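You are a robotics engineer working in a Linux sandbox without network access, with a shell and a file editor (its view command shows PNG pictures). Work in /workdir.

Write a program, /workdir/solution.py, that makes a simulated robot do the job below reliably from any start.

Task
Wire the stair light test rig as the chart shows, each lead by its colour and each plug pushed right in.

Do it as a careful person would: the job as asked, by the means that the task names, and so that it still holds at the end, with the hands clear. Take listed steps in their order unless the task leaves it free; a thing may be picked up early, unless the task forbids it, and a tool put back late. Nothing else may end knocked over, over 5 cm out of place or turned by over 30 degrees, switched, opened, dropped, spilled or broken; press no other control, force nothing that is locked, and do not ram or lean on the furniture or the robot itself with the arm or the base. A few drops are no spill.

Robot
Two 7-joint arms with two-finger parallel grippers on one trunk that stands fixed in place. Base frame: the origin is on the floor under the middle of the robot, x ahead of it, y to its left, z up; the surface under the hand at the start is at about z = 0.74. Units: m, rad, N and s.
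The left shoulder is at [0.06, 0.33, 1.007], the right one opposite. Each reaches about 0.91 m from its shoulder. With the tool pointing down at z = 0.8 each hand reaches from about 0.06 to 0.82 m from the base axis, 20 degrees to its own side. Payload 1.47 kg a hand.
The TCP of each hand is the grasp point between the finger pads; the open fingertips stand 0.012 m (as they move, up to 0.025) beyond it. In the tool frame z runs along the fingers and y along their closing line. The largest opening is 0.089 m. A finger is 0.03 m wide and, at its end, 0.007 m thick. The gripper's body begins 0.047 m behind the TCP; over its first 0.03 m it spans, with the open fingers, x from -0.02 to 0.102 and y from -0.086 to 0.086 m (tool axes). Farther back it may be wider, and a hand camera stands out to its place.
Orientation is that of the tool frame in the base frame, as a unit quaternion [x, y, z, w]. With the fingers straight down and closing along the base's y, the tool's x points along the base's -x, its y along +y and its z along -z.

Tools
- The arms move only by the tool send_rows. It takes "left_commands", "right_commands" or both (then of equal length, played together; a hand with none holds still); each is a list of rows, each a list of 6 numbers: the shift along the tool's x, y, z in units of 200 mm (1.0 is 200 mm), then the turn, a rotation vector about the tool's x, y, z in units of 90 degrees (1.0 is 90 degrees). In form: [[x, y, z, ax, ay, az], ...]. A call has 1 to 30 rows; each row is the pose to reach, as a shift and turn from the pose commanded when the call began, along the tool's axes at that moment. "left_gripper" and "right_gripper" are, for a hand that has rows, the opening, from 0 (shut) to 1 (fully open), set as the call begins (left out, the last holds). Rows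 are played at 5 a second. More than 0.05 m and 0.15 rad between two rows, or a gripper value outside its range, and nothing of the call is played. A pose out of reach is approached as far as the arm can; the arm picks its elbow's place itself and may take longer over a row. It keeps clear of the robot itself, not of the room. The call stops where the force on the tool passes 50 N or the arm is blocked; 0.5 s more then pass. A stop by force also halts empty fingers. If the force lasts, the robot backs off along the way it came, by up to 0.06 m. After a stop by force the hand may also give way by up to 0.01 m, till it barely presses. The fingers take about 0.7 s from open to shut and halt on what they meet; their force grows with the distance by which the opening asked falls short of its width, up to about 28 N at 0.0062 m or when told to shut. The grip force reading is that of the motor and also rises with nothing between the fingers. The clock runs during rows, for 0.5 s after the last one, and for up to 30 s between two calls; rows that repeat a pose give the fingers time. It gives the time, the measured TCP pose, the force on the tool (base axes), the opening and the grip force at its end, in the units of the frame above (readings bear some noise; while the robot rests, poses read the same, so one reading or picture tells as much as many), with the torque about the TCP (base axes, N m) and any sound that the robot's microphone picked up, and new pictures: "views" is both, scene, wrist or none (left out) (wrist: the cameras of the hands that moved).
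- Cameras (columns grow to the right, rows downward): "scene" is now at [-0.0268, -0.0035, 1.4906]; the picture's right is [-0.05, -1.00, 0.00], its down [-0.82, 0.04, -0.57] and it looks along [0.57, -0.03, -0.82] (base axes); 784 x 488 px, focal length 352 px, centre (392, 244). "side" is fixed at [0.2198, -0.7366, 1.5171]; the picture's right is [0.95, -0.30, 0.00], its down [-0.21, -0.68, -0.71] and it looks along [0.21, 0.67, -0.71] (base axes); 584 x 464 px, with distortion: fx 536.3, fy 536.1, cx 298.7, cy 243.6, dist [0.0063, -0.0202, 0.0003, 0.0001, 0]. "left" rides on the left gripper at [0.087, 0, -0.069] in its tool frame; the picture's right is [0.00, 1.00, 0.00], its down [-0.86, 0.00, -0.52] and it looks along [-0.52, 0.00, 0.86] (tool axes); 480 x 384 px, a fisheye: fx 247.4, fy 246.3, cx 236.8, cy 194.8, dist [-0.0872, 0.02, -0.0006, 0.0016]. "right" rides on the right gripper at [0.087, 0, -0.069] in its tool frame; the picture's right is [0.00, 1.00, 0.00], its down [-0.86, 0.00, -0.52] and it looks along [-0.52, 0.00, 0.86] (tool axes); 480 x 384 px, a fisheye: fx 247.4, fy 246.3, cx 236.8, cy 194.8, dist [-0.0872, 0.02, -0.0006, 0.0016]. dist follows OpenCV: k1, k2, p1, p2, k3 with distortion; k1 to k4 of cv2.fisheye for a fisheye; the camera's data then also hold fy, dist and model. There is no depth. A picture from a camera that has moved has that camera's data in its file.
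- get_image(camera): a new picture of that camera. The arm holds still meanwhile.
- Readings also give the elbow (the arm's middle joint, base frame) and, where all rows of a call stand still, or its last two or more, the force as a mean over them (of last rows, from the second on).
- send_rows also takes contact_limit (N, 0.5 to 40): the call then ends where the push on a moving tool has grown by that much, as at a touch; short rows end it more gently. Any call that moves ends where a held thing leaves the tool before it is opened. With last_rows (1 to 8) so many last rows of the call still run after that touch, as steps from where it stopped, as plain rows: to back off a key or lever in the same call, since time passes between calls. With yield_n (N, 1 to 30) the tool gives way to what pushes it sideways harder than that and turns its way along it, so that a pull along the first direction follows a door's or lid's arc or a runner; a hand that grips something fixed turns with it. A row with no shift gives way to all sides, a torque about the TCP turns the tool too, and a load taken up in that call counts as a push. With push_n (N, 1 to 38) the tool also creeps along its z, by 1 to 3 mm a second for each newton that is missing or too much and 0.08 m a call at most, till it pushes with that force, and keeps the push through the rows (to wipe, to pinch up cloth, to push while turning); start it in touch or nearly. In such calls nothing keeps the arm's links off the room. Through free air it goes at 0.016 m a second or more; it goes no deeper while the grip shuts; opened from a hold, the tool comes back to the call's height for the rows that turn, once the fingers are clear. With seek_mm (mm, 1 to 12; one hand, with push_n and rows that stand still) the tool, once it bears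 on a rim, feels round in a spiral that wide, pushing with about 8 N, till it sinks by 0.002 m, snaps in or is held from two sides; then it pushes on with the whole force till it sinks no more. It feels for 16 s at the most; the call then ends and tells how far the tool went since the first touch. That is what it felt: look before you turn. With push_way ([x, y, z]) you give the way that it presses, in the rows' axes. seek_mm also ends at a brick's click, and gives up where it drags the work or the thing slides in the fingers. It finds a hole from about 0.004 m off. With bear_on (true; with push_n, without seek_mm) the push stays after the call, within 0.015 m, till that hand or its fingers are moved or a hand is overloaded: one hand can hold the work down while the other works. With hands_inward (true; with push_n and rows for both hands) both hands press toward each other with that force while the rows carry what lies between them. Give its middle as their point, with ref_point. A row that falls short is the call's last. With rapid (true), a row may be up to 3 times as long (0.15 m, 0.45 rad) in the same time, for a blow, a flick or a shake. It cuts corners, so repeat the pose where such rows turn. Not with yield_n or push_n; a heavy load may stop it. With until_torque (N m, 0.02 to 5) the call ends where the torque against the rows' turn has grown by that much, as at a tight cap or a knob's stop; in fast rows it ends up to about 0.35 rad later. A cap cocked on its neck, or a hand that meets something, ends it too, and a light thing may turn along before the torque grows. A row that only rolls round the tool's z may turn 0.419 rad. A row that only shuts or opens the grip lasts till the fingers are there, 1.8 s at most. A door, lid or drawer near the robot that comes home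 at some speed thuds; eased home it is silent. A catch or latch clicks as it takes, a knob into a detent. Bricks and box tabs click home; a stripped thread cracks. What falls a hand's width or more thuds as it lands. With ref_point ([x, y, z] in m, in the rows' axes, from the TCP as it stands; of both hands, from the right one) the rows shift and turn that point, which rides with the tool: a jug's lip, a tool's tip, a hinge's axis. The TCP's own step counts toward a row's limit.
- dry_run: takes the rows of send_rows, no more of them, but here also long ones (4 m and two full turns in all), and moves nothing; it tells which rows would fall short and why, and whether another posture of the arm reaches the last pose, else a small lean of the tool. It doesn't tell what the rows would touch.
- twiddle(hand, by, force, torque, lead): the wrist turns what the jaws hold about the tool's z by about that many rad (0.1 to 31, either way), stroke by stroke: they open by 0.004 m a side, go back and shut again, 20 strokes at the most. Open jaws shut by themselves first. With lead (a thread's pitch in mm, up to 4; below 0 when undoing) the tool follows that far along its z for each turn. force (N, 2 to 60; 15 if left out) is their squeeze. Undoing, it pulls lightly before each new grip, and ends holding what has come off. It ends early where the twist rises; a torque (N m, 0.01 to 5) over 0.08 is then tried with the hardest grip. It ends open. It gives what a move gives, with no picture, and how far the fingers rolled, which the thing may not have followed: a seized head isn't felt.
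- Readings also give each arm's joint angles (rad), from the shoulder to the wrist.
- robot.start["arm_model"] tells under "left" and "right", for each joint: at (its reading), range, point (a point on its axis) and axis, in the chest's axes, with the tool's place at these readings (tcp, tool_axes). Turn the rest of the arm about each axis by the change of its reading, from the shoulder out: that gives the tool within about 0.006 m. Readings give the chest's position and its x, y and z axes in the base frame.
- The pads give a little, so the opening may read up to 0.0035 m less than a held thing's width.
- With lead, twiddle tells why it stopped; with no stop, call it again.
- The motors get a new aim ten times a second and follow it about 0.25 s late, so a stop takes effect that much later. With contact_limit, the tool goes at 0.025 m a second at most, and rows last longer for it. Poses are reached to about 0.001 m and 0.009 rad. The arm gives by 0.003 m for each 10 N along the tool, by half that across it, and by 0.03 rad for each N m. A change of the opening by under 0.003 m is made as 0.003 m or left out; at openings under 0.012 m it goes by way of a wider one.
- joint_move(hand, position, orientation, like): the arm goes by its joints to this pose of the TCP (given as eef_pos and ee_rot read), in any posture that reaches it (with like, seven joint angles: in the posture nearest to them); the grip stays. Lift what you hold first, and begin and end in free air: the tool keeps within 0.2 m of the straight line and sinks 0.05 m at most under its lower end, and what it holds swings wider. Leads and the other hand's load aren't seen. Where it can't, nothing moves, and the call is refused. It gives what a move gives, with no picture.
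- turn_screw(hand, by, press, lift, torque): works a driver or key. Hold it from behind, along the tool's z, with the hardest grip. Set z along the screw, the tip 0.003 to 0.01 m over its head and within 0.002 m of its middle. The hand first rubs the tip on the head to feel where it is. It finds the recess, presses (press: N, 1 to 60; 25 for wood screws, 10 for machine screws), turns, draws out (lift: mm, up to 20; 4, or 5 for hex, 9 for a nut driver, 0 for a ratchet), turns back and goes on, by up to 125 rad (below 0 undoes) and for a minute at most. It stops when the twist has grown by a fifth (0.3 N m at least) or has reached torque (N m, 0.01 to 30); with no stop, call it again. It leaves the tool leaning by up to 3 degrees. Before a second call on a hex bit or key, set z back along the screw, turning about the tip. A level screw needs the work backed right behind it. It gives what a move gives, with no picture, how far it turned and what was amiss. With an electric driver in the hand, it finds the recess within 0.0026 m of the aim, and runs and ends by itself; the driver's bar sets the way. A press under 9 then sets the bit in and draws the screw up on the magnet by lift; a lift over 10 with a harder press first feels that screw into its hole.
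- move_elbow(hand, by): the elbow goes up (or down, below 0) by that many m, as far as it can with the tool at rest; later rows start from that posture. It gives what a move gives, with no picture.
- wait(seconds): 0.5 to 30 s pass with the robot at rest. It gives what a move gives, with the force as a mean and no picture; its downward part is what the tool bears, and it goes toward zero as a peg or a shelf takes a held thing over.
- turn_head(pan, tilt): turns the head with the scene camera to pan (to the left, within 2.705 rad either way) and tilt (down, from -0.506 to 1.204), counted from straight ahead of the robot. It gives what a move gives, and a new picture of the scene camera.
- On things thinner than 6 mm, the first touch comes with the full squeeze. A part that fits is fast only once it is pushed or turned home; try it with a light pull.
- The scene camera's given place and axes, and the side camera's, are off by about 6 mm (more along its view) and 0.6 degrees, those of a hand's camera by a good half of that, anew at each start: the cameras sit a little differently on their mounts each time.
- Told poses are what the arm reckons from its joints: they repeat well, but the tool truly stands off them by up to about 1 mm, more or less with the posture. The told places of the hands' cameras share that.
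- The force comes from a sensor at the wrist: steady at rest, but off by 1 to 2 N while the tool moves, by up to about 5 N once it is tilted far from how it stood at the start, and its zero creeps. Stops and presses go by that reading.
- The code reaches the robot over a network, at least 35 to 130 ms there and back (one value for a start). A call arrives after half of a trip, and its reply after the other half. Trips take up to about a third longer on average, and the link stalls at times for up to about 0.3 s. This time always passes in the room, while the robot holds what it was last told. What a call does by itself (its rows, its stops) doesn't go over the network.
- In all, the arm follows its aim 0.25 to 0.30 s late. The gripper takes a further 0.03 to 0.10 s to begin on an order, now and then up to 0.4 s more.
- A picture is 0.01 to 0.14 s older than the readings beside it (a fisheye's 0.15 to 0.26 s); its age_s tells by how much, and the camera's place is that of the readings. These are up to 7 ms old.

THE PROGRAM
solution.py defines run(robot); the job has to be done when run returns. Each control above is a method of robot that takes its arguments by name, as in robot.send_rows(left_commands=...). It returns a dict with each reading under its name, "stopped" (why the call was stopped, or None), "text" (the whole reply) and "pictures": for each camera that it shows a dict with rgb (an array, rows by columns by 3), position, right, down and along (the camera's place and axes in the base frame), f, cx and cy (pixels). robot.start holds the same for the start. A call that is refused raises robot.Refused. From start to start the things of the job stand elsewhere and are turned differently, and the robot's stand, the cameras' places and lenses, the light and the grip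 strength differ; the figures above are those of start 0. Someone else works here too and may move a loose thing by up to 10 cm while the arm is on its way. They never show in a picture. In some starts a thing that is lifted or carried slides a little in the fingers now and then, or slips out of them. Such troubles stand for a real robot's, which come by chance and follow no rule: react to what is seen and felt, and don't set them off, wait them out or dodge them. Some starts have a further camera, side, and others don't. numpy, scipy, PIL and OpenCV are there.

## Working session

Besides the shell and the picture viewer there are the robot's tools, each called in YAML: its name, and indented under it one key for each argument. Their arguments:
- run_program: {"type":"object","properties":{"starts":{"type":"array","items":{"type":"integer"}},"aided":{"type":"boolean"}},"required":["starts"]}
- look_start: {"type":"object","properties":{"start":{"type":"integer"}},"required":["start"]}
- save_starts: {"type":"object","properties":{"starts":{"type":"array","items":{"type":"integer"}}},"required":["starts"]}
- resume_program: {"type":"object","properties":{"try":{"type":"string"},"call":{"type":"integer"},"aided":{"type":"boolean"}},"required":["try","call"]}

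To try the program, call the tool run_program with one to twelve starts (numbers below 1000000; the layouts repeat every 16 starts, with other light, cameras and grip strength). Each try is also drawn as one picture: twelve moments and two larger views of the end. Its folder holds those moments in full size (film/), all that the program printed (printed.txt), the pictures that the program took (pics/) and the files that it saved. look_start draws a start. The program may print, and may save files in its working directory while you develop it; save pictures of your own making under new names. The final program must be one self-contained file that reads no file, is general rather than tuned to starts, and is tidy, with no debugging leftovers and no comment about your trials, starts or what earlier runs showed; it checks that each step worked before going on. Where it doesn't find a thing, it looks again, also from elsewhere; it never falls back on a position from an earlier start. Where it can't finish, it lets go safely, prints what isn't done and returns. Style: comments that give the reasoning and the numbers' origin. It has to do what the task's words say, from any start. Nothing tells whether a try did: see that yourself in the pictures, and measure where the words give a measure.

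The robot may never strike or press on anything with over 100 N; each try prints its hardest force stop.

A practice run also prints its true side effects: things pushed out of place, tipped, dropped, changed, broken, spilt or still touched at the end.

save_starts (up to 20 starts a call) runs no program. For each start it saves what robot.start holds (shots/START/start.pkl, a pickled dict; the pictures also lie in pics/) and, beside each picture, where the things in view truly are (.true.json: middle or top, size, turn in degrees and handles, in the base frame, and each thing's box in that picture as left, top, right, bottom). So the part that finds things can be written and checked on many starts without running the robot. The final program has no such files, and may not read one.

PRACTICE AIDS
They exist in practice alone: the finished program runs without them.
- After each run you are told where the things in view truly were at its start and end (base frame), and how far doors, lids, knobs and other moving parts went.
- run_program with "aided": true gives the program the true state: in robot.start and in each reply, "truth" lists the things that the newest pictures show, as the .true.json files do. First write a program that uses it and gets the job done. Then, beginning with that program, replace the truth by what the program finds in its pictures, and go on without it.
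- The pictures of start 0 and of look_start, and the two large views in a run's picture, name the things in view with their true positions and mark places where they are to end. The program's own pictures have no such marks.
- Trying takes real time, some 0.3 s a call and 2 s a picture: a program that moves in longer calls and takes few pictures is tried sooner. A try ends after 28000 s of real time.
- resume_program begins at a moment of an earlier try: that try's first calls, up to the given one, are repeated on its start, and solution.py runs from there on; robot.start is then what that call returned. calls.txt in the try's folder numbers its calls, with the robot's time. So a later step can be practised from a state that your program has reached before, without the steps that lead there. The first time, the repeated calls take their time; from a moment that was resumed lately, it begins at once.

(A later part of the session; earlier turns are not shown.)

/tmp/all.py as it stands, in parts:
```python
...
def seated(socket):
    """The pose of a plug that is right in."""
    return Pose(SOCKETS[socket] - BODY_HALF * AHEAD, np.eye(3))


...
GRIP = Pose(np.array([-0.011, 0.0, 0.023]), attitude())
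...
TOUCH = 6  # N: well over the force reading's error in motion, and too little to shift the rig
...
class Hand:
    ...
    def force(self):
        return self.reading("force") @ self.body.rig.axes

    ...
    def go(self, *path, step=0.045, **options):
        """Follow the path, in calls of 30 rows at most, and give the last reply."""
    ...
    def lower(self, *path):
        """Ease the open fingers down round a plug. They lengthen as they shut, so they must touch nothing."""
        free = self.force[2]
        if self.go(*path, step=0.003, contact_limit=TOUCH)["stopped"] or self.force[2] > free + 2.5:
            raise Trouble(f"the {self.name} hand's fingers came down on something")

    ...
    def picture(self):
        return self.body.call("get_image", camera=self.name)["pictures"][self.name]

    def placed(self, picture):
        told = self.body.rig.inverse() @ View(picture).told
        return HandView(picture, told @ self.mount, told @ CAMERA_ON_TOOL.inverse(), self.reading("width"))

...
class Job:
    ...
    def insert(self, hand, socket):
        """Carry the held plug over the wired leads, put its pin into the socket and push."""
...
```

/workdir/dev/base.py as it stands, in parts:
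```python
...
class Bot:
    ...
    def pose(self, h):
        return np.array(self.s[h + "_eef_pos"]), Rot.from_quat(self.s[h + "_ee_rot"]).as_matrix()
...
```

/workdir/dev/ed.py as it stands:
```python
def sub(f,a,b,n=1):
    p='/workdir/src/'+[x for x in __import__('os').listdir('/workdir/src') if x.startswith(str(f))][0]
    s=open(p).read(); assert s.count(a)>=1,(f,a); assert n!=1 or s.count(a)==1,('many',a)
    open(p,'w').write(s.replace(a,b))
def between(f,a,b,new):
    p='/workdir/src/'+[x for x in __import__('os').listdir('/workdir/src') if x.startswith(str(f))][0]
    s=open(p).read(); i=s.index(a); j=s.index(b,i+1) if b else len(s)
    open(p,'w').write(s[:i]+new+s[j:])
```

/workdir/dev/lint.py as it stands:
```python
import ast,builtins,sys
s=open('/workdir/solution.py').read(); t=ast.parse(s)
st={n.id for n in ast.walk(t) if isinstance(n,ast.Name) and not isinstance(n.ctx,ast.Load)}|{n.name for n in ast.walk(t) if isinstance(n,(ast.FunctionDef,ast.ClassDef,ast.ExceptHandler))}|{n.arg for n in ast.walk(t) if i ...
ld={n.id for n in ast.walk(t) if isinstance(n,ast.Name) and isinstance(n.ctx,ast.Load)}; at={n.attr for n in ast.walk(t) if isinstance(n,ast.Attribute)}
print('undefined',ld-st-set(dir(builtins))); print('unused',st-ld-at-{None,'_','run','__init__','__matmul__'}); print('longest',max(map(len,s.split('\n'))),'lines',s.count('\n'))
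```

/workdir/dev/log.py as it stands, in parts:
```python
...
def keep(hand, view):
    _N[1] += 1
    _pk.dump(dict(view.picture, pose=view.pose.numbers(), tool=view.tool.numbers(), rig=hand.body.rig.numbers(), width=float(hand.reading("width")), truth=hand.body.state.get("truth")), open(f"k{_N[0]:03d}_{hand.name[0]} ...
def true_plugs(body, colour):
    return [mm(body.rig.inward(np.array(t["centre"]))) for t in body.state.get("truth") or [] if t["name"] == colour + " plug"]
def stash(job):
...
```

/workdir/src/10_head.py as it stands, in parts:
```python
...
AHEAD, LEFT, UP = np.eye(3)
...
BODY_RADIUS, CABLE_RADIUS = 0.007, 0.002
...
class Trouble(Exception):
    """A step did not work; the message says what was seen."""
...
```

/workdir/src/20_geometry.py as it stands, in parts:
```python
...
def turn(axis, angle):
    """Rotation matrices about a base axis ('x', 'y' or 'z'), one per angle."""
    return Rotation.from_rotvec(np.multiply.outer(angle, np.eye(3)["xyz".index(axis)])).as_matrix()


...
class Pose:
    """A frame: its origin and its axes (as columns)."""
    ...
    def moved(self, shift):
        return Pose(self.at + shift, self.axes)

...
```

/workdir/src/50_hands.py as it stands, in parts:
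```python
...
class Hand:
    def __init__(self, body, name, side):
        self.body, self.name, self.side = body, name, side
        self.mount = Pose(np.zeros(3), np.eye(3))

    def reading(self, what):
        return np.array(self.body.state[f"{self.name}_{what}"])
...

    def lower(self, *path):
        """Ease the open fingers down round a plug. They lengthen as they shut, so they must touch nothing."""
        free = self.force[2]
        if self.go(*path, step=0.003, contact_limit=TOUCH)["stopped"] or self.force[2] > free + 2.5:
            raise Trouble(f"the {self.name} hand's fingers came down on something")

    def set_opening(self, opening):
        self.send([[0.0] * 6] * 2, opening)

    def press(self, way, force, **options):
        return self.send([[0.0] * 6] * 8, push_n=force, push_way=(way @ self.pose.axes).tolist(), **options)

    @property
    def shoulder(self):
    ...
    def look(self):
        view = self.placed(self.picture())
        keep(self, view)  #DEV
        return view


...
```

```bash
cd /workdir; cat > dev/lows.py <<'E'
import re,sys,glob
import numpy as np
for d in sorted(glob.glob('/workdir/runs/'+sys.argv[1])):
    L=open(d+'/log.txt').read().split('\n')
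    print(d.split('/')[-1])
    for i,l in enumerate(L):
        if re.search(r' lower<',l):
            m=re.search(r'(\w+<\w+) +([LR]) n=(\d+) at=\[([^\]]*)\] r=\[([^\]]*)\] F=\[([^\]]*)\] T=\[([^\]]*)\] w=([\d.]+).*q=\[([^\]]*)\]',l)
            prev=[p for p in L[max(0,i-6):i] if ' F=' in p][-1]
            F0=np.array(eval('['+re.search(r'F=\[([^\]]*)\]',prev).group(1)+']'))
            T0=np.array(eval('['+re.search(r'T=\[([^\]]*)\]',prev).group(1)+']'))
            F=np.array(eval('['+m.group(6)+']'));T=np.array(eval('['+m.group(7)+']'))
            nx=[p for p in L[i+1:i+4] if ' F=' in p][0]
            F2=np.array(eval('['+re.search(r'F=\[([^\]]*)\]',nx).group(1)+']'))
            at2=re.search(r'at=\[([^\]]*)\]',nx).group(1)
            st='STOP' if 'stopped' in l else ''
            if len(sys.argv)>2 and not (st or 'TROUBLE' in L[i+1]): continue
            print(' ',i+1,m.group(1)[6:],m.group(2),'at',m.group(4),'dF',(F-F0).round(1),'dT',(T-T0).round(2),'| then',at2.split()[-1],(F2-F0).round(1),st)
E
python3 dev/lows.py '019_*' s; python3 dev/lows.py '017_start144'
```

```text
019_start145
  449 fetch R at -77.2 -75.8 39.9 dF [ 0.2 -0.6  0.6] dT [0.   0.07 0.01] | then 40. [0.  0.1 0. ] STOP
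  519 fetch R at -93.7 -75.5 37.8 dF [ 0.4 -0.7  0.7] dT [0.05 0.06 0.02] | then 37.6 [0.2 0.  0. ] STOP
  700 fetch R at -58.3 -6.1 42.8 dF [0.2 0.2 0.8] dT [-0.07  0.08 -0.02] | then 42.8 [ 0.1  0.8 -0.5] STOP
  769 fetch R at -134.3 4. 32.5 dF [-0.9 -0.7  3. ] dT [0.09 0.05 0.03] | then 30.9 [ 0.2 -0.7  3.8] STOP
  880 fetch R at -170.8 -40.7 32.3 dF [-1.4 -0.1  3.3] dT [-0.02 -0.01  0.  ] | then 31.3 [ 1.  -0.6  2.6] STOP
  948 fetch R at -196.2 -39.3 32.8 dF [-0.2 -0.1  1.8] dT [-0.03  0.02 -0.02] | then 32.4 [ 0.2 -0.4  0.5] STOP
  1014 lay_down R at -195. -41.1 32.5 dF [-0.6 -1.4  1.1] dT [0.   0.01 0.02] | then 31.8 [ 0.5 -1.7  1.3] STOP
  1084 fetch R at -178.8 -41.7 32.5 dF [-0.9 -0.8  3.2] dT [0.07 0.05 0.03] | then 31.2 [-0.3 -0.7  4.2] STOP
  1152 fetch R at -196.8 -39.6 32.4 dF [-0.6 -0.2  4.9] dT [0.08 0.   0.  ] | then 32.7 [ 0.   0.  -0.4] 
  1218 lay_down R at -195.7 -40.5 32.4 dF [-0.9 -0.8  3.2] dT [0.03 0.07 0.02] | then 32.7 [ 0.5  0.  -0.4] 
  1313 fetch R at -84.7 21.5 31.6 dF [2.6 0.7 3.9] dT [-0.03 -0.03  0.06] | then 31.8 [-0.2  0.4  1.6] 
  1477 fetch R at -55.4 -27.1 35.1 dF [-0.5  0.   0.7] dT [-0.11 -0.08 -0.05] | then 35.3 [-0.1  1.7 -0.4] STOP
019_start152
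  548 fetch R at -69.2 -18.3 31.6 dF [-0.5 -0.7  2.6] dT [0.04 0.05 0.02] | then 30.6 [ 2.4 -1.4  2.2] 
  619 fetch R at -68.9 -9.2 42.  dF [-0.2 -0.4  0.9] dT [0.02 0.04 0.02] | then 41.9 [-0.5 -1.1 -0.2] STOP
019_start158
  499 fetch R at -83. -52. 31.3 dF [-1.2 -1.9  3.3] dT [ 0.14 -0.01  0.05] | then 31.5 [-2.  -1.   5.6] STOP
  662 fetch R at -127.5 145.7 32.4 dF [-0.8 -1.1  3.9] dT [-0.12  0.01 -0.02] | then 30.9 [-0.1  0.8  2.2] 
  764 fetch R at -163.9 128.5 31.7 dF [ 0.5 -0.4  3.6] dT [-0.1  -0.05  0.  ] | then 30.7 [0.1 1.6 2.6] 
019_start160
017_start144
  47 fetch R at -84.7 -194.5 29.8 dF [ 0.  -0.1  0.1] dT [0.01 0.01 0.  ] | then 29.8 [ 0.2 -0.1 -0.2] 
  80 press_home L at -31.7 17.4 60.  dF [ 0.6 -0.4 -0.5] dT [0.04 0.04 0.01] | then 60.1 [-0.2 -0.4 -0.5] 
  122 fetch R at -78.5 -227.3 30.9 dF [ 0.  -0.1  0.3] dT [0.02 0.   0.  ] | then 31.1 [-0.2  0.   1. ] 
  153 press_home L at -30.5 217.9 60.3 dF [-0.7 -0.5 -0.7] dT [ 0.05 -0.11  0.02] | then 60.3 [-0.4  0.1 -0.7] 
  192 fetch R at -86.5 -130.4 30.1 dF [-0.2 -0.2 -0.4] dT [ 0.02 -0.05  0.01] | then 30.1 [-0.1 -0.3 -0.3] 
  219 press_home R at -30.4 -289.9 60.6 dF [-0.1  0.1  0.1] dT [ 0.   -0.02  0.  ] | then 60.3 [-2.5  0.8  0.4] 
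  258 fetch R at -81.9 -91.7 29.5 dF [0.2 0.  0.2] dT [-0.01  0.04  0.  ] | then 29.5 [ 0.1 -0.2  0.2] 
  288 press_home R at -29.6 -159.8 59.7 dF [0.1 0.  0.2] dT [0.   0.02 0.01] | then 59.8 [0.4 0.2 0.6] 
  327 fetch R at -86.5 193.4 29.8 dF [-0.4 -0.8 -0.1] dT [ 0.01  0.   -0.01] | then 29.8 [-0.3 -1.3  0. ] 
  358 press_home R at -32.9 -54.5 60.4 dF [ 0.2 -0.2 -0.4] dT [0.03 0.02 0.01] | then 60.2 [ 0.   0.4 -0.3] 
  399 fetch R at -78.7 222. 30.6 dF [0.8 1.  1. ] dT [-0.03 -0.03  0.03] | then 30.6 [3.4 0.1 0.3] 
  429 press_home R at -31.7 -253. 59.8 dF [ 0.2 -0.5  0.3] dT [0.05 0.03 0.02] | then 59.9 [-0.3  0.5  0.3] 
  470 fetch L at -86.9 131.7 30.1 dF [ 0.  -0.1 -0.1] dT [ 0.03 -0.03  0.  ] | then 29.9 [-0.3  0.   0. ] 
  497 press_home L at -31.7 290.4 59.3 dF [-0.2  0.1  0. ] dT [ 0.   -0.03  0.  ] | then 59.1 [-1.5 -1.5 -0.4] 
  538 fetch L at -74.3 78.9 30.7 dF [ 1.  -0.8  0.6] dT [-0.05 -0.02  0.03] | then 30.9 [-0.2  0.1  2.1] 
  569 press_home L at -32. 159.1 60.7 dF [-0.2  0.  -0.6] dT [ 0.01 -0.05  0.  ] | then 60.3 [-0.3  0.1 -0.4] 
  611 fetch L at -87. 303.1 30.4 dF [-0.1  0.3 -0.1] dT [-0.04 -0.01 -0.01] | then 30.4 [0.  0.3 0.2] 
  641 press_home L at -33.4 254.2 60.4 dF [-0.1 -0.1  0. ] dT [ 0.04 -0.02  0.  ] | then 60.7 [ 0.3 -0.7 -0.3] 
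  683 fetch L at -85.3 348.3 29.6 dF [ 0.1 -0.3 -0.1] dT [0.04 0.01 0.02] | then 29.7 [ 0.2 -0.3  0.2] 
  728 fetch R at -86.3 21.3 30.5 dF [-0.2  0.1  0.1] dT [ 0.01 -0.04  0.  ] | then 30.5 [-0.1  0.   0.1] 
  760 press_home L at -32.5 123.2 60.  dF [-0.2 -0.1  0. ] dT [ 0.03 -0.01  0.01] | then 60.2 [-0.2  1.4 -0.1] 
  802 fetch R at -84.8 -20.8 30.  dF [0.  0.  0.2] dT [0.01 0.02 0.  ] | then 30. [-0.1  0.   0.2] 
  845 fetch R at -86.5 -302.3 29.9 dF [-0.3  0.4  0. ] dT [-0.01 -0.02 -0.01] | then 29.9 [-0.1  0.4  0.1] 
  875 press_home R at -30.8 -218.4 59.4 dF [-0.3  0.  -0.1] dT [-0.01 -0.04  0.  ] | then 59.5 [-0.7  0.1  0.2] 
  913 fetch R at -85. -345.1 30.1 dF [0.  0.1 0.2] dT [-0.01  0.02 -0.01] | then 30.1 [-0.1  0.1 -0.1] 
  945 press_home R at -30.1 -18.9 60.1 dF [0. 0. 0.] dT [-0.02 -0.03 -0.01] | then 60.2 [-0.1  0.2  0.1] 
```

```bash
cd /workdir; cat dev/mont.py; f=""; for l in 769 880 948 1152 1313; do f="$f $(dev/K 019_start145 $l $((l+3)))"; done; for l in 499 662 764; do f="$f $(dev/K 019_start158 $l $((l+3)))"; done; f="$f $(dev/K 019_start152 548 551)"; echo $f; python3 dev/mont.py a 3 480 $f
```

```text
import sys, pickle, os
from PIL import Image, ImageDraw
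def load(f):
    if f.endswith('pkl'): im=Image.fromarray(pickle.load(open(f,'rb'))['rgb'])
    else: im=Image.open(f).convert('RGB')
    return im.rotate(180) if im.size==(480,384) else im
out,cols,w=sys.argv[1],int(sys.argv[2]),int(sys.argv[3]); fs=sys.argv[4:]
ims=[load(f) for f in fs]; h=max(int(w*i.size[1]/i.size[0]) for i in ims)
M=Image.new('RGB',(cols*w,h*((len(fs)+cols-1)//cols)))
for k,(f,i) in enumerate(zip(fs,ims)):
    i=i.resize((w,int(w*i.size[1]/i.size[0])),Image.BICUBIC); ImageDraw.Draw(i).text((2,2),os.path.basename(f)[:-4],fill=(255,255,0))
    M.paste(i,((k%cols)*w,(k//cols)*h))
M.save('/workdir/v/'+out+'.png')
/workdir/runs/019_start145/k380_r_work.pkl /workdir/runs/019_start145/k429_r_work.pkl /workdir/runs/019_start145/k453_r_work.pkl /workdir/runs/019_start145/k527_r_work.pkl /workdir/runs/019_start145/k589_r_work.pkl /workdir/runs/019_start158/k279_r_work.pkl /workdir/runs/019_start158/k364_r_work.pkl /workdir/runs/019_start158/k410_r_work.pkl /workdir/runs/019_start152/k307_r_work.pkl
```

View /workdir/v/a.png

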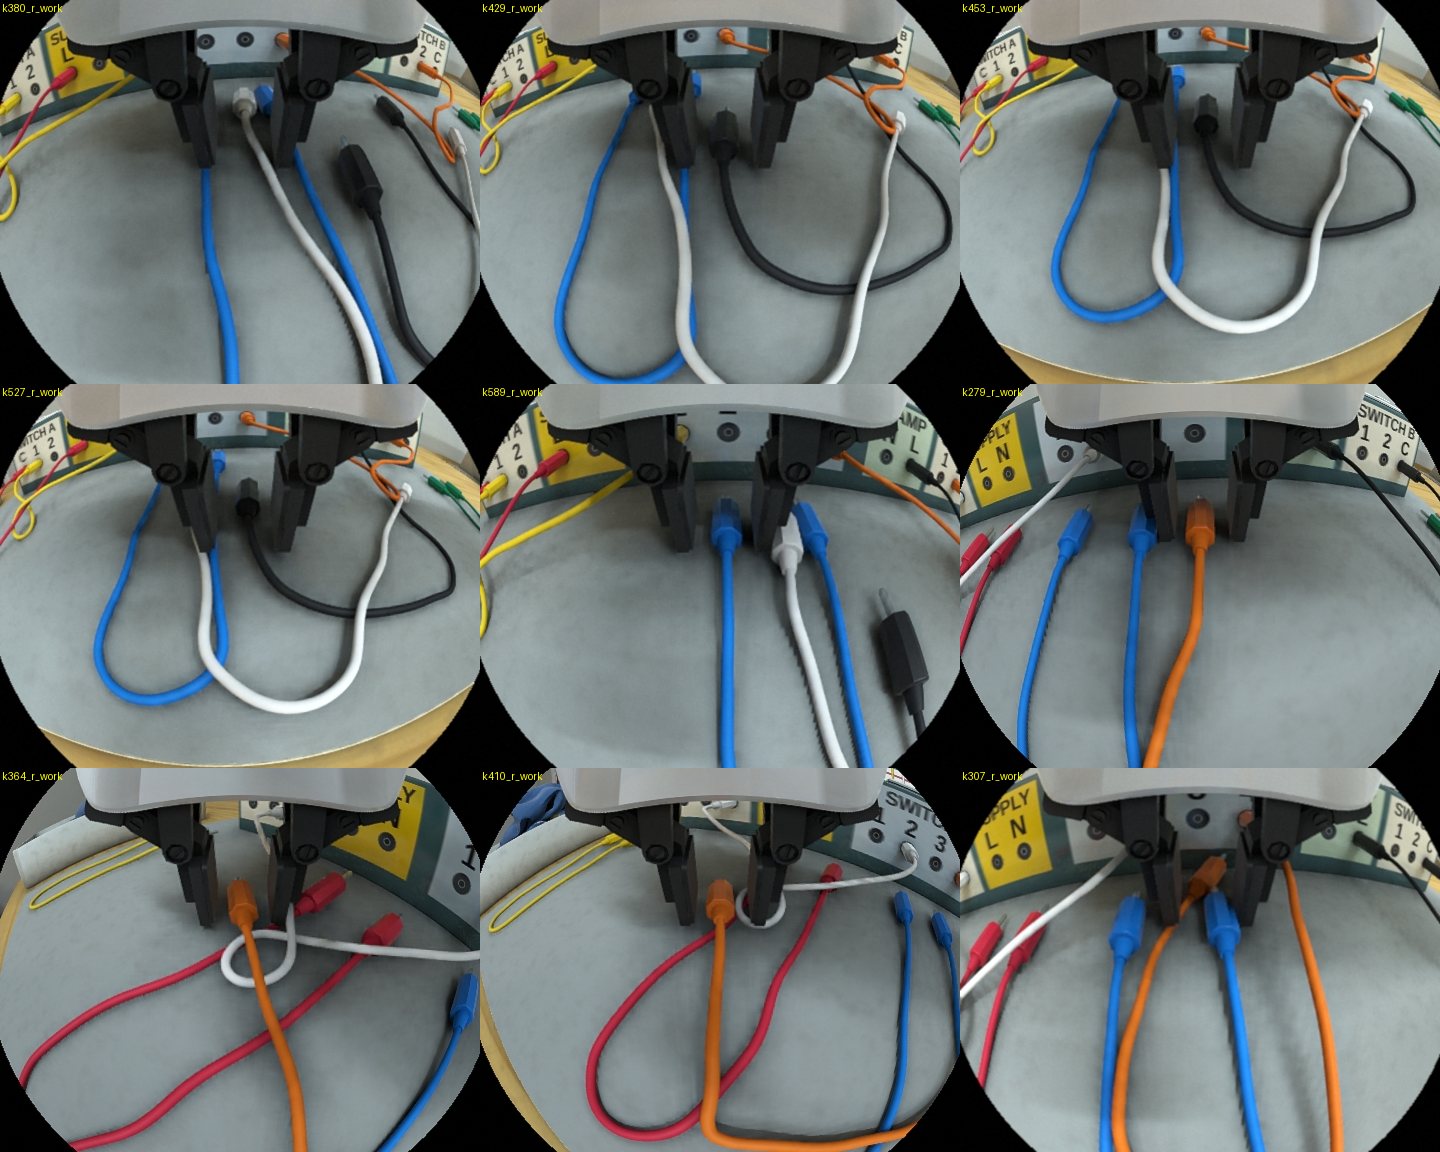

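```bash
cd /workdir/dev; cat ed.py; cp -r ../src ../src_v19; python3 - <<'E'
from ed import *
sub('50','''    def lower(self, *path):
        """Ease the open fingers down round a plug. They lengthen as they shut, so they must touch nothing."""
        free = self.force[2]
        if self.go(*path, step=0.003, contact_limit=TOUCH)["stopped"] or self.force[2] > free + 2.5:
            raise Trouble(f"the {self.name} hand's fingers came down on something")
''','''    def lower(self, *path):
        """Ease the open fingers down round a plug. They lengthen as they shut, so they must touch nothing."""
        free = self.force[2]
        # Just over a cable that lies on the mat, they still reach the upper half of a plug's flats.
        for self.grip_rise in (0, 2 * CABLE_RADIUS):
            raised = [pose.moved(self.grip_rise * UP) for pose in path]
            if not self.go(*raised, step=0.003, contact_limit=TOUCH)["stopped"] and self.force[2] < free + 2.5:
                return
            path = path[-1:]
            if self.pose.at[2] > path[0].at[2] + 2 * CABLE_RADIUS:
                break
        raise Trouble(f"the {self.name} hand's fingers came down on something")
''')
E
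grep -n "GRIP" ../src/*.py | grep -v DEV | cut -c1-170
```

```text
def sub(f,a,b,n=1):
    p='/workdir/src/'+[x for x in __import__('os').listdir('/workdir/src') if x.startswith(str(f))][0]
    s=open(p).read(); assert s.count(a)>=1,(f,a); assert n!=1 or s.count(a)==1,('many',a)
    open(p,'w').write(s.replace(a,b))
def between(f,a,b,new):
    p='/workdir/src/'+[x for x in __import__('os').listdir('/workdir/src') if x.startswith(str(f))][0]
    s=open(p).read(); i=s.index(a); j=s.index(b,i+1) if b else len(s)
    open(p,'w').write(s[:i]+new+s[j:])
../src/50_hands.py:13:GRIP = Pose(np.array([-0.011, 0.0, 0.023]), attitude())
../src/50_hands.py:14:TAIL_GRIP = GRIP.moved(-0.03 * AHEAD)  # on the cone and the cable, only to draw a plug out
../src/50_hands.py:142:        homes = (Pose(seated(socket).at, turn("x", -self.side * roll)) @ GRIP for roll in (0, 0.2, 0.35, 0.5))
../src/50_hands.py:201:        tool.at[2] = max(tool.at[2], GRIP.at[2] + BODY_RADIUS)
../src/60_plan.py:86:    tool = (plug @ GRIP).moved(-plug.at)
../src/70_job.py:149:            tool = over @ GRIP.moved(hand.side * aside * LEFT)
../src/70_job.py:200:        hold, goals = (TAIL_GRIP, []) if drawing_out else (GRIP, [SOCKETS[socket]])
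../src/70_job.py:245:        if not (hand.holds_plug() if hold is GRIP else hand.reading("width") > 0.001):
../src/70_job.py:255:        plug = (hand.pose @ TAIL_GRIP.inverse()).at_height(BODY_RADIUS)
../src/70_job.py:256:        hand.go(plug @ TAIL_GRIP, contact_limit=TOUCH)
../src/70_job.py:292:            down = (laid @ plug.inverse() @ tool).at_height(GRIP.at[2] + BODY_RADIUS + 0.002)
../src/70_job.py:378:        hold, slack, force = ((GRIP, 0, 26), (TAIL_GRIP, 0.004, 35))[self.presses[socket] % 2]
../src/70_job.py:381:        over = (seated(socket) @ GRIP).moved([-0.015, 0, 0.08])
../src/70_job.py:398:            if self.body.snaps > snaps or (borne and hold is TAIL_GRIP):
```

```bash
cd /workdir/dev; python3 - <<'E'
from ed import *
between('50','    def lower(self','    def set_opening','''    def lower(self, *path):
        """Ease the open fingers down round a plug. They lengthen as they shut, so they must touch nothing."""
        free = self.force[2]

        def reached(*poses):
            return not self.go(*poses, step=0.003, contact_limit=TOUCH)["stopped"] and self.force[2] < free + 2.5

        self.grip_rise = 0.0
        if reached(*path):
            return
        # Just over a cable that lies on the mat, they still take the upper half of a plug's flats.
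        self.grip_rise = 2 * CABLE_RADIUS
        over = path[-1].moved(self.grip_rise * UP)
        if self.pose.at[2] > over.at[2] or self.go(self.pose.moved(0.006 * UP))["stopped"] or not reached(over):
            raise Trouble(f"the {self.name} hand's fingers came down on something")

''')
sub('50','''        self.mount = Pose(np.zeros(3), np.eye(3))

    def reading''','''        self.mount = Pose(np.zeros(3), np.eye(3))  # how the camera sits off its told place
        self.grip_rise = 0.0  # how much higher than planned the fingers last took hold

    def reading''')
sub('50','''        homes = (Pose(seated(socket).at, turn("x", -self.side * roll)) @ GRIP for roll in (0, 0.2, 0.35, 0.5))
''','''        grip = GRIP.moved(self.grip_rise * UP)
        homes = (Pose(seated(socket).at, turn("x", -self.side * roll)) @ grip for roll in (0, 0.2, 0.35, 0.5))
''')
sub('50','''        view = self.placed(self.picture())
        keep(self, view)  #DEV
        return view
''','''        return keep(self, self.placed(self.picture()))  #DEV
        return self.placed(self.picture())
''')
E
echo "    return view" > /tmp/x; python3 - <<'E'
p='/workdir/dev/log.py'; s=open(p).read()
s=s.replace('''.pkl", "wb"))
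def true_plugs''','''.pkl", "wb"))
    return view
def true_plugs''')
open(p,'w').write(s)
E
cat chaos.py build.py; cat ../src/20_geometry.py ../src/30_rig.py
```

```text
# ---- injected mishaps (development only)
_count = [0]
_insert = Job.insert
def _chaotic(self, hand, socket):
    _count[0] += 1
    dice = np.random.default_rng(int(1e4 * abs(self.body.robot.start["left_eef_pos"][0] + self.body.robot.start["right_eef_pos"][1] * 7)) + int(self.body.robot.start["pictures"]["scene"]["rgb"].sum()) % 1000)
    plan = dict(zip([dice.integers(1, 5), dice.integers(6, 10), dice.integers(11, 16)], dice.uniform(0.05, 1, 3)))
    if _count[0] in plan:
        f = plan[_count[0]]
        home = hand.pose_at_socket(socket)
        a, b = hand.pose.at_height(CARRY_HEIGHT), home.moved([-0.045, 0, 0.035])
        hand.move(a, a @ Pose.of((a.inverse() @ b).numbers() * f), contact_limit=TOUCH)
        note("========= DROP", round(f, 2), mm(hand.pose.at), 0)
        print("injected drop", self.chart[socket], mm(hand.pose.at))
        hand.set_opening(0.024); hand.set_opening(0.024); hand.set_opening(0.0)
        hand.look()
    return _insert(self, hand, socket)
Job.insert = _chaotic
import glob,sys
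def source(dev=True, extra=''):
    out=[]
    for f in sorted(glob.glob('/workdir/src/[0-9]*.py')):
        for l in open(f):
            if l.rstrip().endswith('#DEV') and not dev: continue
            out.append(l)
    return ''.join(out)+extra
if __name__=='__main__':
    dev=sys.argv[1]!='final'
    extra=''.join(open('/workdir/dev/'+f).read() for f in sys.argv[1:]) if dev else ''
    open('/workdir/solution.py','w').write(source(dev,extra))
# ---------------------------------------------------------------- geometry

def unit(v):
    return v / np.linalg.norm(v, axis=-1, keepdims=True)


def distance(a, b):
    return np.linalg.norm(a - b, axis=-1)


def turn(axis, angle):
    """Rotation matrices about a base axis ('x', 'y' or 'z'), one per angle."""
    return Rotation.from_rotvec(np.multiply.outer(angle, np.eye(3)["xyz".index(axis)])).as_matrix()


def ramp(value, zero, one):
    """0 at `zero`, 1 at `one`, level beyond them."""
    return np.clip((value - zero) / (one - zero), 0, 1)


@dataclass
class Pose:
    """A frame: its origin and its axes (as columns)."""
    at: np.ndarray
    axes: np.ndarray

    def __matmul__(self, other):
        return Pose(self.outward(other.at), self.axes @ other.axes)

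    def inverse(self):
        return Pose(-self.at @ self.axes, self.axes.T)

    def outward(self, points):
        return points @ self.axes.T + self.at

    def inward(self, points):
        return (points - self.at) @ self.axes

    def moved(self, shift):
        return Pose(self.at + shift, self.axes)

    def at_height(self, z):
        return self.moved((z - self.at[2]) * UP)

    def numbers(self):
        return np.r_[self.at, Rotation.from_matrix(self.axes).as_rotvec()]

    @staticmethod
    def of(numbers):
        """From a shift and a rotation vector."""
        return Pose(np.array(numbers[:3], float), Rotation.from_rotvec(numbers[3:]).as_matrix())


# Where a hand's camera is told to ride on its tool; the axes are right, down, along.
CAMERA_ON_TOOL = Pose(np.array([0.0869, 0.0, -0.0694]), turn("y", -0.5432) @ turn("z", np.pi / 2))


def sample(image, pixels):
    """Interpolated values of an image at an array of (column, row); 0 outside."""
    flat = np.asarray(pixels, np.float32).reshape(-1, 2)
    # cv2.remap wants a two-dimensional map with sides under 32768.
    padded = np.pad(flat, ((0, -len(flat) % 256), (0, 0))).reshape(-1, 256, 2)
    values = cv2.remap(image, padded, None, cv2.INTER_LINEAR)
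    values = values.reshape((-1,) + image.shape[2:])[:len(flat)]
    return values.reshape(np.shape(pixels)[:-1] + image.shape[2:])


class View:
    """A picture, its lens and its camera's pose (as told, in the base frame, unless given)."""

    def __init__(self, picture, pose=None):
        self.picture = picture
        self.rgb = np.asarray(picture["rgb"], np.float32)
        axes = np.array([picture["right"], picture["down"], picture["along"]]).T
        self.told = Pose(np.array(picture["position"]), Rotation.from_matrix(axes).as_matrix())
        self.pose = pose or self.told
        self.focal = np.array([picture["f"], picture.get("fy", picture["f"])])
        self.centre = np.array([picture["cx"], picture["cy"]])
        # The lens as a table: angle off the axis against radius in the picture.
        self.angles = np.linspace(0, 1.5, 600)
        if picture.get("model") == "fisheye":
            self.radii = self.angles * np.polyval([*picture["dist"][::-1], 1], self.angles ** 2)
        else:
            self.radii = np.tan(self.angles)

    def project(self, points):
        q = self.pose.inward(points)
        off = np.hypot(q[..., 0], q[..., 1]) + 1e-12
        radius = np.interp(np.arctan2(off, q[..., 2]), self.angles, self.radii)
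        return q[..., :2] * (radius / off)[..., None] * self.focal + self.centre

    def rays(self, pixels):
        xy = (pixels - self.centre) / self.focal
        radius = np.linalg.norm(xy, axis=-1, keepdims=True) + 1e-12
        angle = np.interp(radius, self.radii, self.angles)
        return np.concatenate([xy * np.sin(angle) / radius, np.cos(angle)], -1) @ self.pose.axes.T

    def at_height(self, pixels, z):
        rays = self.rays(pixels)
        return self.pose.at + rays * (z - self.pose.at[2]) / rays[..., 2:]

    def colours(self, points):
        return sample(self.rgb, self.project(points))


def climb(score, start, spread, rounds=12, crowd=120):
    """Maximise score(rows of numbers) by the cross-entropy method; gives numbers and score."""
    dice = np.random.default_rng(0)
    best = np.array(start, float)
    mean, cov = np.zeros(len(best)), np.eye(len(best))
    for _ in range(rounds):
        steps = dice.multivariate_normal(mean, cov, crowd)
        steps[0] = (best - start) / spread
        scores = score(start + steps * spread)
        elite = steps[np.argsort(-scores)[:crowd // 6]]
        best = start + elite[0] * spread
        # Spread about the old mean, so that the search keeps its pace along a slope.
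        cov = 0.25 * cov + 0.75 * (elite - mean).T @ (elite - mean) / len(elite)
        mean = elite.mean(0)
    return best, scores.max()


def likeness(seen, model):
    """Correlation of each row of colours with the model's, whatever the light's cast."""
    seen = seen / (seen.mean(-2, keepdims=True) + 1e-6) - 1
    model = model / model.mean(0) - 1
    return (seen * model).sum((-1, -2)) / np.sqrt((seen ** 2).sum((-1, -2)) * (model ** 2).sum() + 1e-9)


# ------------------------------------------------------- the rig and the chart

def face_model(margin=0.0):
    """Points on the rig's face and their colours; white paper as far as `margin` round it."""
    y, z = (g.ravel() for g in np.meshgrid(
        np.arange(0.002 - RIG_HALF_WIDTH - margin, RIG_HALF_WIDTH + margin - 0.004, 0.006),
        np.arange(0.003 - margin, RIG_HEIGHT + margin - 0.005, 0.008)))
    # Scattered within their cells, so that a match varies smoothly with the pose.
    jitter = np.random.default_rng(0).uniform(-0.5, 0.5, (2, len(y)))
    y, z = y + 0.006 * jitter[0], z + 0.008 * jitter[1]
    rgb = np.full((len(y), 3), 220.0)
    rgb[(abs(y) < RIG_HALF_WIDTH + 0.001) & (z > -0.001) & (z < RIG_HEIGHT)] = RIG_RGB
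    for first, last, colour in PANELS:
        panel = ((y < SOCKET_Y[first] + PANEL_MARGIN) & (y > SOCKET_Y[last] - PANEL_MARGIN)
                 & (z > PANEL_BOTTOM) & (z < PANEL_TOP))
        rgb[panel] = colour
        rgb[panel & (z > 0.078)] *= 0.75  # the title's letters cover about a quarter
    points = np.outer(y, LEFT) + np.outer(z, UP)
    return points, rgb


def yellow_patches(view):
    """Middles and areas (pixels) of patches that may be the yellow SUPPLY panel."""
    smooth = cv2.GaussianBlur(view.rgb, (0, 0), 1.0)
    hue, saturation, _ = cv2.split(cv2.cvtColor(smooth / 255, cv2.COLOR_RGB2HSV))
    mask = ((hue > 42) & (hue < 80) & (saturation > 0.55)).astype(np.uint8)
    mask = cv2.morphologyEx(mask, cv2.MORPH_OPEN, np.ones((5, 5), np.uint8))
    _, _, stats, middles = cv2.connectedComponentsWithStats(mask)
    return [(middle, area) for (_, _, w, h, area), middle in zip(stats[1:], middles[1:])
            if 80 < area < 6000 and area > 0.45 * w * h and 0.3 < w / h < 3.5]


def find_rig(view, last=None):
    """The rig's frame in the base frame, to a centimetre or two, or None; `last` is where it stood."""
    points, model = face_model()
    model[np.linalg.norm(points[:, None] - SOCKETS, axis=2).min(1) < SOCKET_RADIUS] = 60

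    def score(rows):  # x and y of the SUPPLY panel, yaw
        middles = np.c_[rows[:, :2], np.full(len(rows), height)]
        spread = (points - SUPPLY_MIDDLE) @ turn("z", rows[:, 2]).transpose(0, 2, 1)
        return likeness(view.colours(middles[:, None] + spread), model)

    height = MAT_HEIGHT_GUESS + SUPPLY_MIDDLE[2]
    fits = []
    for middle, _ in yellow_patches(view):
        rows = np.array([[*view.at_height(middle, height)[:2], yaw]
                         for yaw in np.arange(-0.8, 0.8, 0.02)])
        fits.append(climb(score, rows[score(rows).argmax()], np.array([0.01, 0.008, 0.03]), 8, 48))
    if last:  # nobody moves it by more than 10 cm
        fits = [fit for fit in fits if distance(fit[0][:2], last.outward(SUPPLY_MIDDLE)[:2]) < 0.15]
    (x, y, yaw), match = max(fits, key=lambda fit: fit[1], default=((0, 0, 0), 0))
    note("find_rig", [round(float(f[1]), 2) for f in fits])  #DEV
    # The bare face gives about 0.8, the face behind all the leads 0.55, its drawing on the chart 0.5.
    if match < (0.42 if last else 0.62):
        return None
    return Pose(np.array([x, y, height]) - turn("z", yaw) @ SUPPLY_MIDDLE, turn("z", yaw))


def read_chart(view):
    """The colour that the chart gives each socket, or None if it can't be read.

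    The chart is a scale drawing of the rig's face, with a coloured line down from
    each socket. A smaller drawing nearer by looks the same as one of full size
    farther off, so the face's model is fitted at full size.
    """
    points, model = face_model(margin=0.014)
    off_lines = (abs(points[:, 1:2] - SOCKET_Y).min(1) > 0.008) | (points[:, 2] > 0.078)
    points, model = points[off_lines], model[off_lines]

    def place(rows, on_face):  # pixel of the SUPPLY panel, log distance, yaw, lean, roll
        middles = view.pose.at + view.rays(rows[:, :2]) * np.exp(rows[:, 2:3])
        axes = turn("z", rows[:, 3]) @ turn("y", rows[:, 4]) @ turn("x", rows[:, 5])
        return middles[:, None] + (on_face - SUPPLY_MIDDLE) @ axes.transpose(0, 2, 1)

    def score(rows):
        return likeness(view.colours(place(rows, points)), model)

    fits = []
    for middle, area in yellow_patches(view):
        away = view.focal[0] * 0.085 / np.sqrt(area)  # the panel is 85 mm square
        rows = np.array([[*middle, np.log(away) + far, yaw, 0.5, 0]
                         for far in np.arange(-0.8, 0.2, 0.025) for yaw in np.arange(-0.6, 0.6, 0.05)])
        spread = np.array([1.5, 1.5, 0.02, 0.05, 0.12, 0.015])
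        fits.append(climb(score, rows[score(rows).argmax()], spread, 16, 96))
    best, match = max(fits, key=lambda fit: fit[1], default=(None, 0))
    note("chart", [round(float(f[1]), 2) for f in fits], best)  #DEV
    if match < 0.55:  # a true fit gives about 0.7, other things under 0.3
        return None

    def colours_at(y, heights):
        spots = np.array([[0, side, z] for side in y for z in heights])
        return view.colours(place(best[None], spots)).reshape(len(y), len(heights), 3).mean(1)

    # The dot on the socket is the line's widest part; the panel beside it tells the light.
    panels = [colour for first, last, colour in PANELS for _ in range(first, last + 1)]
    white = 220 * np.median(colours_at(SOCKET_Y - 0.016, [SOCKET_Z]) / panels, 0)
    inks = colours_at(SOCKET_Y, SOCKET_Z + np.array([0.001, -0.001, -0.003])) / white
    # Every lead has two ends, so every colour is dealt out twice.
    names = 2 * list(COLOURS)
    misfit = np.linalg.norm(inks[:, None] - np.array([COLOURS[name] for name in names]), axis=2)
    sockets, dealt = linear_sum_assignment(misfit)
    note("inks", misfit[sockets, dealt].round(2), (misfit[sockets, dealt] - misfit.min(1)).max())  #DEV
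    if (misfit[sockets, dealt] - misfit.min(1)).max() > 0.1 or misfit[sockets, dealt].max() > 0.45:
        return None
    return [names[i] for i in dealt]


def face_patch(view, middle, half):
    """Brightness of a square of the rig's face as seen from straight ahead."""
    count = round(half / PATCH_STEP)
    offsets = np.arange(-count, count + 1) * PATCH_STEP
    points = middle + offsets[None, :, None] * LEFT + offsets[:, None, None] * UP
    return view.colours(points)[..., :2].mean(2)  # without blue, in which the yellow panel is dark


def spot(view, point, template, slack, least, opening=1):
    """The pixel at which a mark on the face shows, within `slack` of `point`, or None."""
    sight = point - view.pose.at
    if np.linalg.norm(sight) > 0.42 or unit(sight)[0] < 0.45:
        return None  # too small or too aslant to measure
    patch = face_patch(view, point, len(template) // 2 * PATCH_STEP + slack)
    patch = cv2.morphologyEx(patch, cv2.MORPH_OPEN, cv2.getStructuringElement(cv2.MORPH_ELLIPSE, (opening, opening)))
    match = cv2.matchTemplate(patch, template, cv2.TM_CCOEFF_NORMED)
    _, peak, _, (col, row) = cv2.minMaxLoc(match)
    if peak < least or not (0 < col < len(match) - 1 and 0 < row < len(match) - 1):
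        return None
    y = col - len(match) // 2 + vertex(*match[row, col - 1:col + 2])
    z = row - len(match) // 2 + vertex(*match[row - 1:row + 2, col])
    return view.project(point + PATCH_STEP * (y * LEFT + z * UP))


def spot_sockets(view, slack):
    """Pixels of the empty sockets that lie within `slack` of where the view expects them."""
    offsets = np.arange(-25, 26) * PATCH_STEP
    disc = ramp(np.hypot(*np.meshgrid(offsets, offsets)), SOCKET_RADIUS - 0.001, SOCKET_RADIUS + 0.001)
    # The opening wipes out the thin ring of bright metal in the dark disc. A finger,
    # cable or plug across the disc brings the match well below 0.92.
    pixels = [spot(view, socket, disc.astype(np.float32), slack, 0.92, opening=7) for socket in SOCKETS]
    return {index: pixel for index, pixel in enumerate(pixels) if pixel is not None}


def learn_labels(views):
    """A picture of the letter over each socket: these stay in view when the sockets fill up."""
    best = {}
    for view in views:
        for index, pixel in spot_sockets(view, 0.004).items():
            ray = view.rays(pixel)
            away = -view.pose.at[0] / ray[0]
            label = face_patch(view, view.pose.at + ray * away + LABEL_RISE * UP, 0.0115)
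            margins = label[:, [0, -1]]
            # Bare panel shows on both sides unless a finger is in the way.
            if margins.min() > 0.7 * margins.max() and away < best.get(index, (1,))[0]:
                best[index] = away, label
    return {index: label for index, (_, label) in best.items()}


def rig_shift(view, labels, slack=0.012):
    """Where the view shows the rig, in the frame that it was thought to have, or None."""
    marks = [(SOCKETS[index], pixel) for index, pixel in spot_sockets(view, slack).items()]
    for index, label in labels.items():
        point = SOCKETS[index] + LABEL_RISE * UP
        marks.append((point, spot(view, point, label, slack, 0.8)))
    marks = [mark for mark in marks if mark[1] is not None]
    if len(marks) < 3:
        return None
    points, pixels = (np.array(column) for column in zip(*marks))

    def misses(x):
        return view.project(Pose.of([*x[:3], 0, 0, x[3]]).outward(points)) - pixels

    # The rig may slide and turn; its height seems to change only by the arm's error.
    x = least_squares(lambda x: np.r_[misses(x).ravel() / 0.3, x / (0.005, 0.003, 0.001, 0.02)],
                      np.zeros(4), x_scale=1e-3, loss="soft_l1").x
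    agreeing = np.linalg.norm(misses(x), axis=1) < 1.2
    note("rig_shift", len(marks), agreeing.sum(), (points[agreeing, 2] > SOCKET_Z).sum(), (x * 1000).round(1), abs(misses(x)).mean().round(2))  #DEV
    # The sockets all look alike: only a letter shows that they aren't miscounted.
    if agreeing.sum() < max(3, 0.6 * len(marks)) or not (points[agreeing, 2] > SOCKET_Z).any():
        return None
    return Pose.of([*x[:3], 0, 0, x[3]])


def vertex(before, peak, after):
    """Offset of the top of the parabola through three neighbouring values."""
    return 0.5 * (before - after) / min(before - 2 * peak + after, -1e-9)


def finger_outline():
    """Points on the outline of the fully open fingers, with the way along it and out of it.

    In the tool's frame, as the hand's camera sees them. The stated sizes of the
    fingers were refined to a tenth of a millimetre against the rig's sockets.
    """
    edges = (((15.2, 51.8, 3.0), (15.2, 51.8, 10.5), (0, 1, 0)),       # back of the finger
             ((15.2, 47.5, 10.8), (15.2, 50.8, 10.8), (0, 0, 1)),      # its end
             ((-11.0, 44.55, 11.3), (11.0, 44.55, 11.3), (0, 0, 1)),   # end of the pad
             ((-14.7, 44.55, -16.0), (-14.7, 44.55, 8.0), (0, -1, 0)))  # far side of the pad
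    rows = [np.array([point / 1000, unit(np.subtract(end, start)), out]) * (1, side, 1)
            for side in (1, -1) for start, end, out in edges for point in np.linspace(start, end, 6)]
    return np.array(rows).transpose(1, 0, 2)


def trace_fingers(views):
    """Pixels and normals of the fingers' outline in pictures taken with the hand open."""
    # The fingers are dark in every picture; what lies behind them is light in some.
    image = np.max([cv2.GaussianBlur(view.rgb.mean(2), (0, 0), 0.6) for view in views], 0)
    view = View(views[0].picture, CAMERA_ON_TOOL)
    points, along, out = finger_outline()
    pixels = view.project(points)
    normals = unit(view.project(points + 1e-4 * along) - pixels)[:, ::-1] * (1, -1)
    normals *= np.sign(((view.project(points + 1e-4 * out) - pixels) * normals).sum(1))[:, None]
    shift = np.zeros(3)
    for blur, spread in ((4, 0.006), (1, 0.001)):
        soft = np.log(cv2.GaussianBlur(image, (0, 0), blur) + 10)

        def contrast(shifts):
            at = view.project(points + shifts[:, None])
            return (sample(soft, at + blur * normals) - sample(soft, at - blur * normals)).mean(1)

        shift, _ = climb(contrast, shift, np.full(3, spread), 10, 600)
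    pixels = view.project(points + shift)
    across = np.arange(-4, 4.1, 0.25)
    profiles = sample(image, pixels[:, None] + normals[:, None] * across[:, None])
    slope = np.maximum(np.diff(profiles, axis=1), 1e-3) ** 2
    offsets = (slope * (across[1:] - 0.125)).sum(1) / slope.sum(1)
    return pixels + normals * offsets[:, None], normals


def calibrate(views, rig):
    """Fit the rig's frame and each camera's offset on its mount to the hands' pictures.

    A camera sits up to a centimetre off its told place, and a pin has to meet its
    hole within a millimetre or two. The fingers in the picture tie the camera to
    the tool, the sockets tie it to the rig. `views` holds a list for each hand.
    """
    outline = finger_outline()[0]
    traces = [trace_fingers(own) for own in views]
    sightings = []

    def unpack(x):
        return rig @ Pose.of([*x[:3], 0, 0, x[3]]), [Pose.of(six) for six in x[4:].reshape(-1, 6)]

    def socket_misses(x):
        frame, mounts = unpack(x)
        misses = []
        for hand, view, found in sightings:
            view.pose = frame.inverse() @ view.told @ mounts[hand]
            misses += [view.project(SOCKETS[i]) - pixel for i, pixel in found.items()]
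        return np.ravel(misses)

    def errors(x):
        # Each term over its scatter. That of the mounts is stated; that of the
        # sockets is mostly the arm's own millimetre.
        terms = [x[:4] / 0.05, (x[4:].reshape(-1, 2, 3) / [[0.004], [0.006]]).ravel(), socket_misses(x) / 1.5]
        for own, (pixels, normals), mount in zip(views, traces, unpack(x)[1]):
            own[0].pose = CAMERA_ON_TOOL @ mount
            terms.append(((own[0].project(outline) - pixels) * normals).sum(1) / 0.3)
        return np.concatenate(terms)

    def sight(x, slack):
        frame, mounts = unpack(x)
        return [(hand, view, spot_sockets(View(view.picture, frame.inverse() @ view.told @ mounts[hand]), slack))
                for hand, own in enumerate(views) for view in own]

    x = least_squares(errors, np.zeros(4 + 6 * len(views)), x_scale=1e-3, loss="soft_l1").x
    # The head camera's guess may be off by more than the sockets' pitch: try those around it.
    guesses = [np.r_[shift, x[2:]] for shift in itertools.product(np.arange(-2, 3) * 0.018, repeat=2)]
    x = max(guesses, key=lambda guess: sum(len(found) for _, _, found in sight(guess, 0.015)))
    for slack in (0.015, 0.004):
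        sightings = sight(x, slack)
        x = least_squares(errors, x, x_scale=1e-3, loss="soft_l1").x
    seen = {index for _, _, found in sightings for index in found}
    note("calibrated", [len(s[2]) for s in sightings], len(seen), (x * 1000).round(1), np.median(abs(socket_misses(x))).round(2))  #DEV
    # The gaps between the panels let at most 9 sockets fit if the row is miscounted.
    if len(seen) < 11 or min(len(found) for _, _, found in sightings) < 4 or np.median(abs(socket_misses(x))) > 1:
        return None
    return unpack(x)
```

```bash
cd /workdir/dev; python3 build.py final && python3 lint.py; python3 build.py log.py chaos.py; python3 -c "import sys; sys.path.insert(0,'/workdir'); import solution"
```

```text
undefined set()
unused set()
longest 125 lines 1519
```

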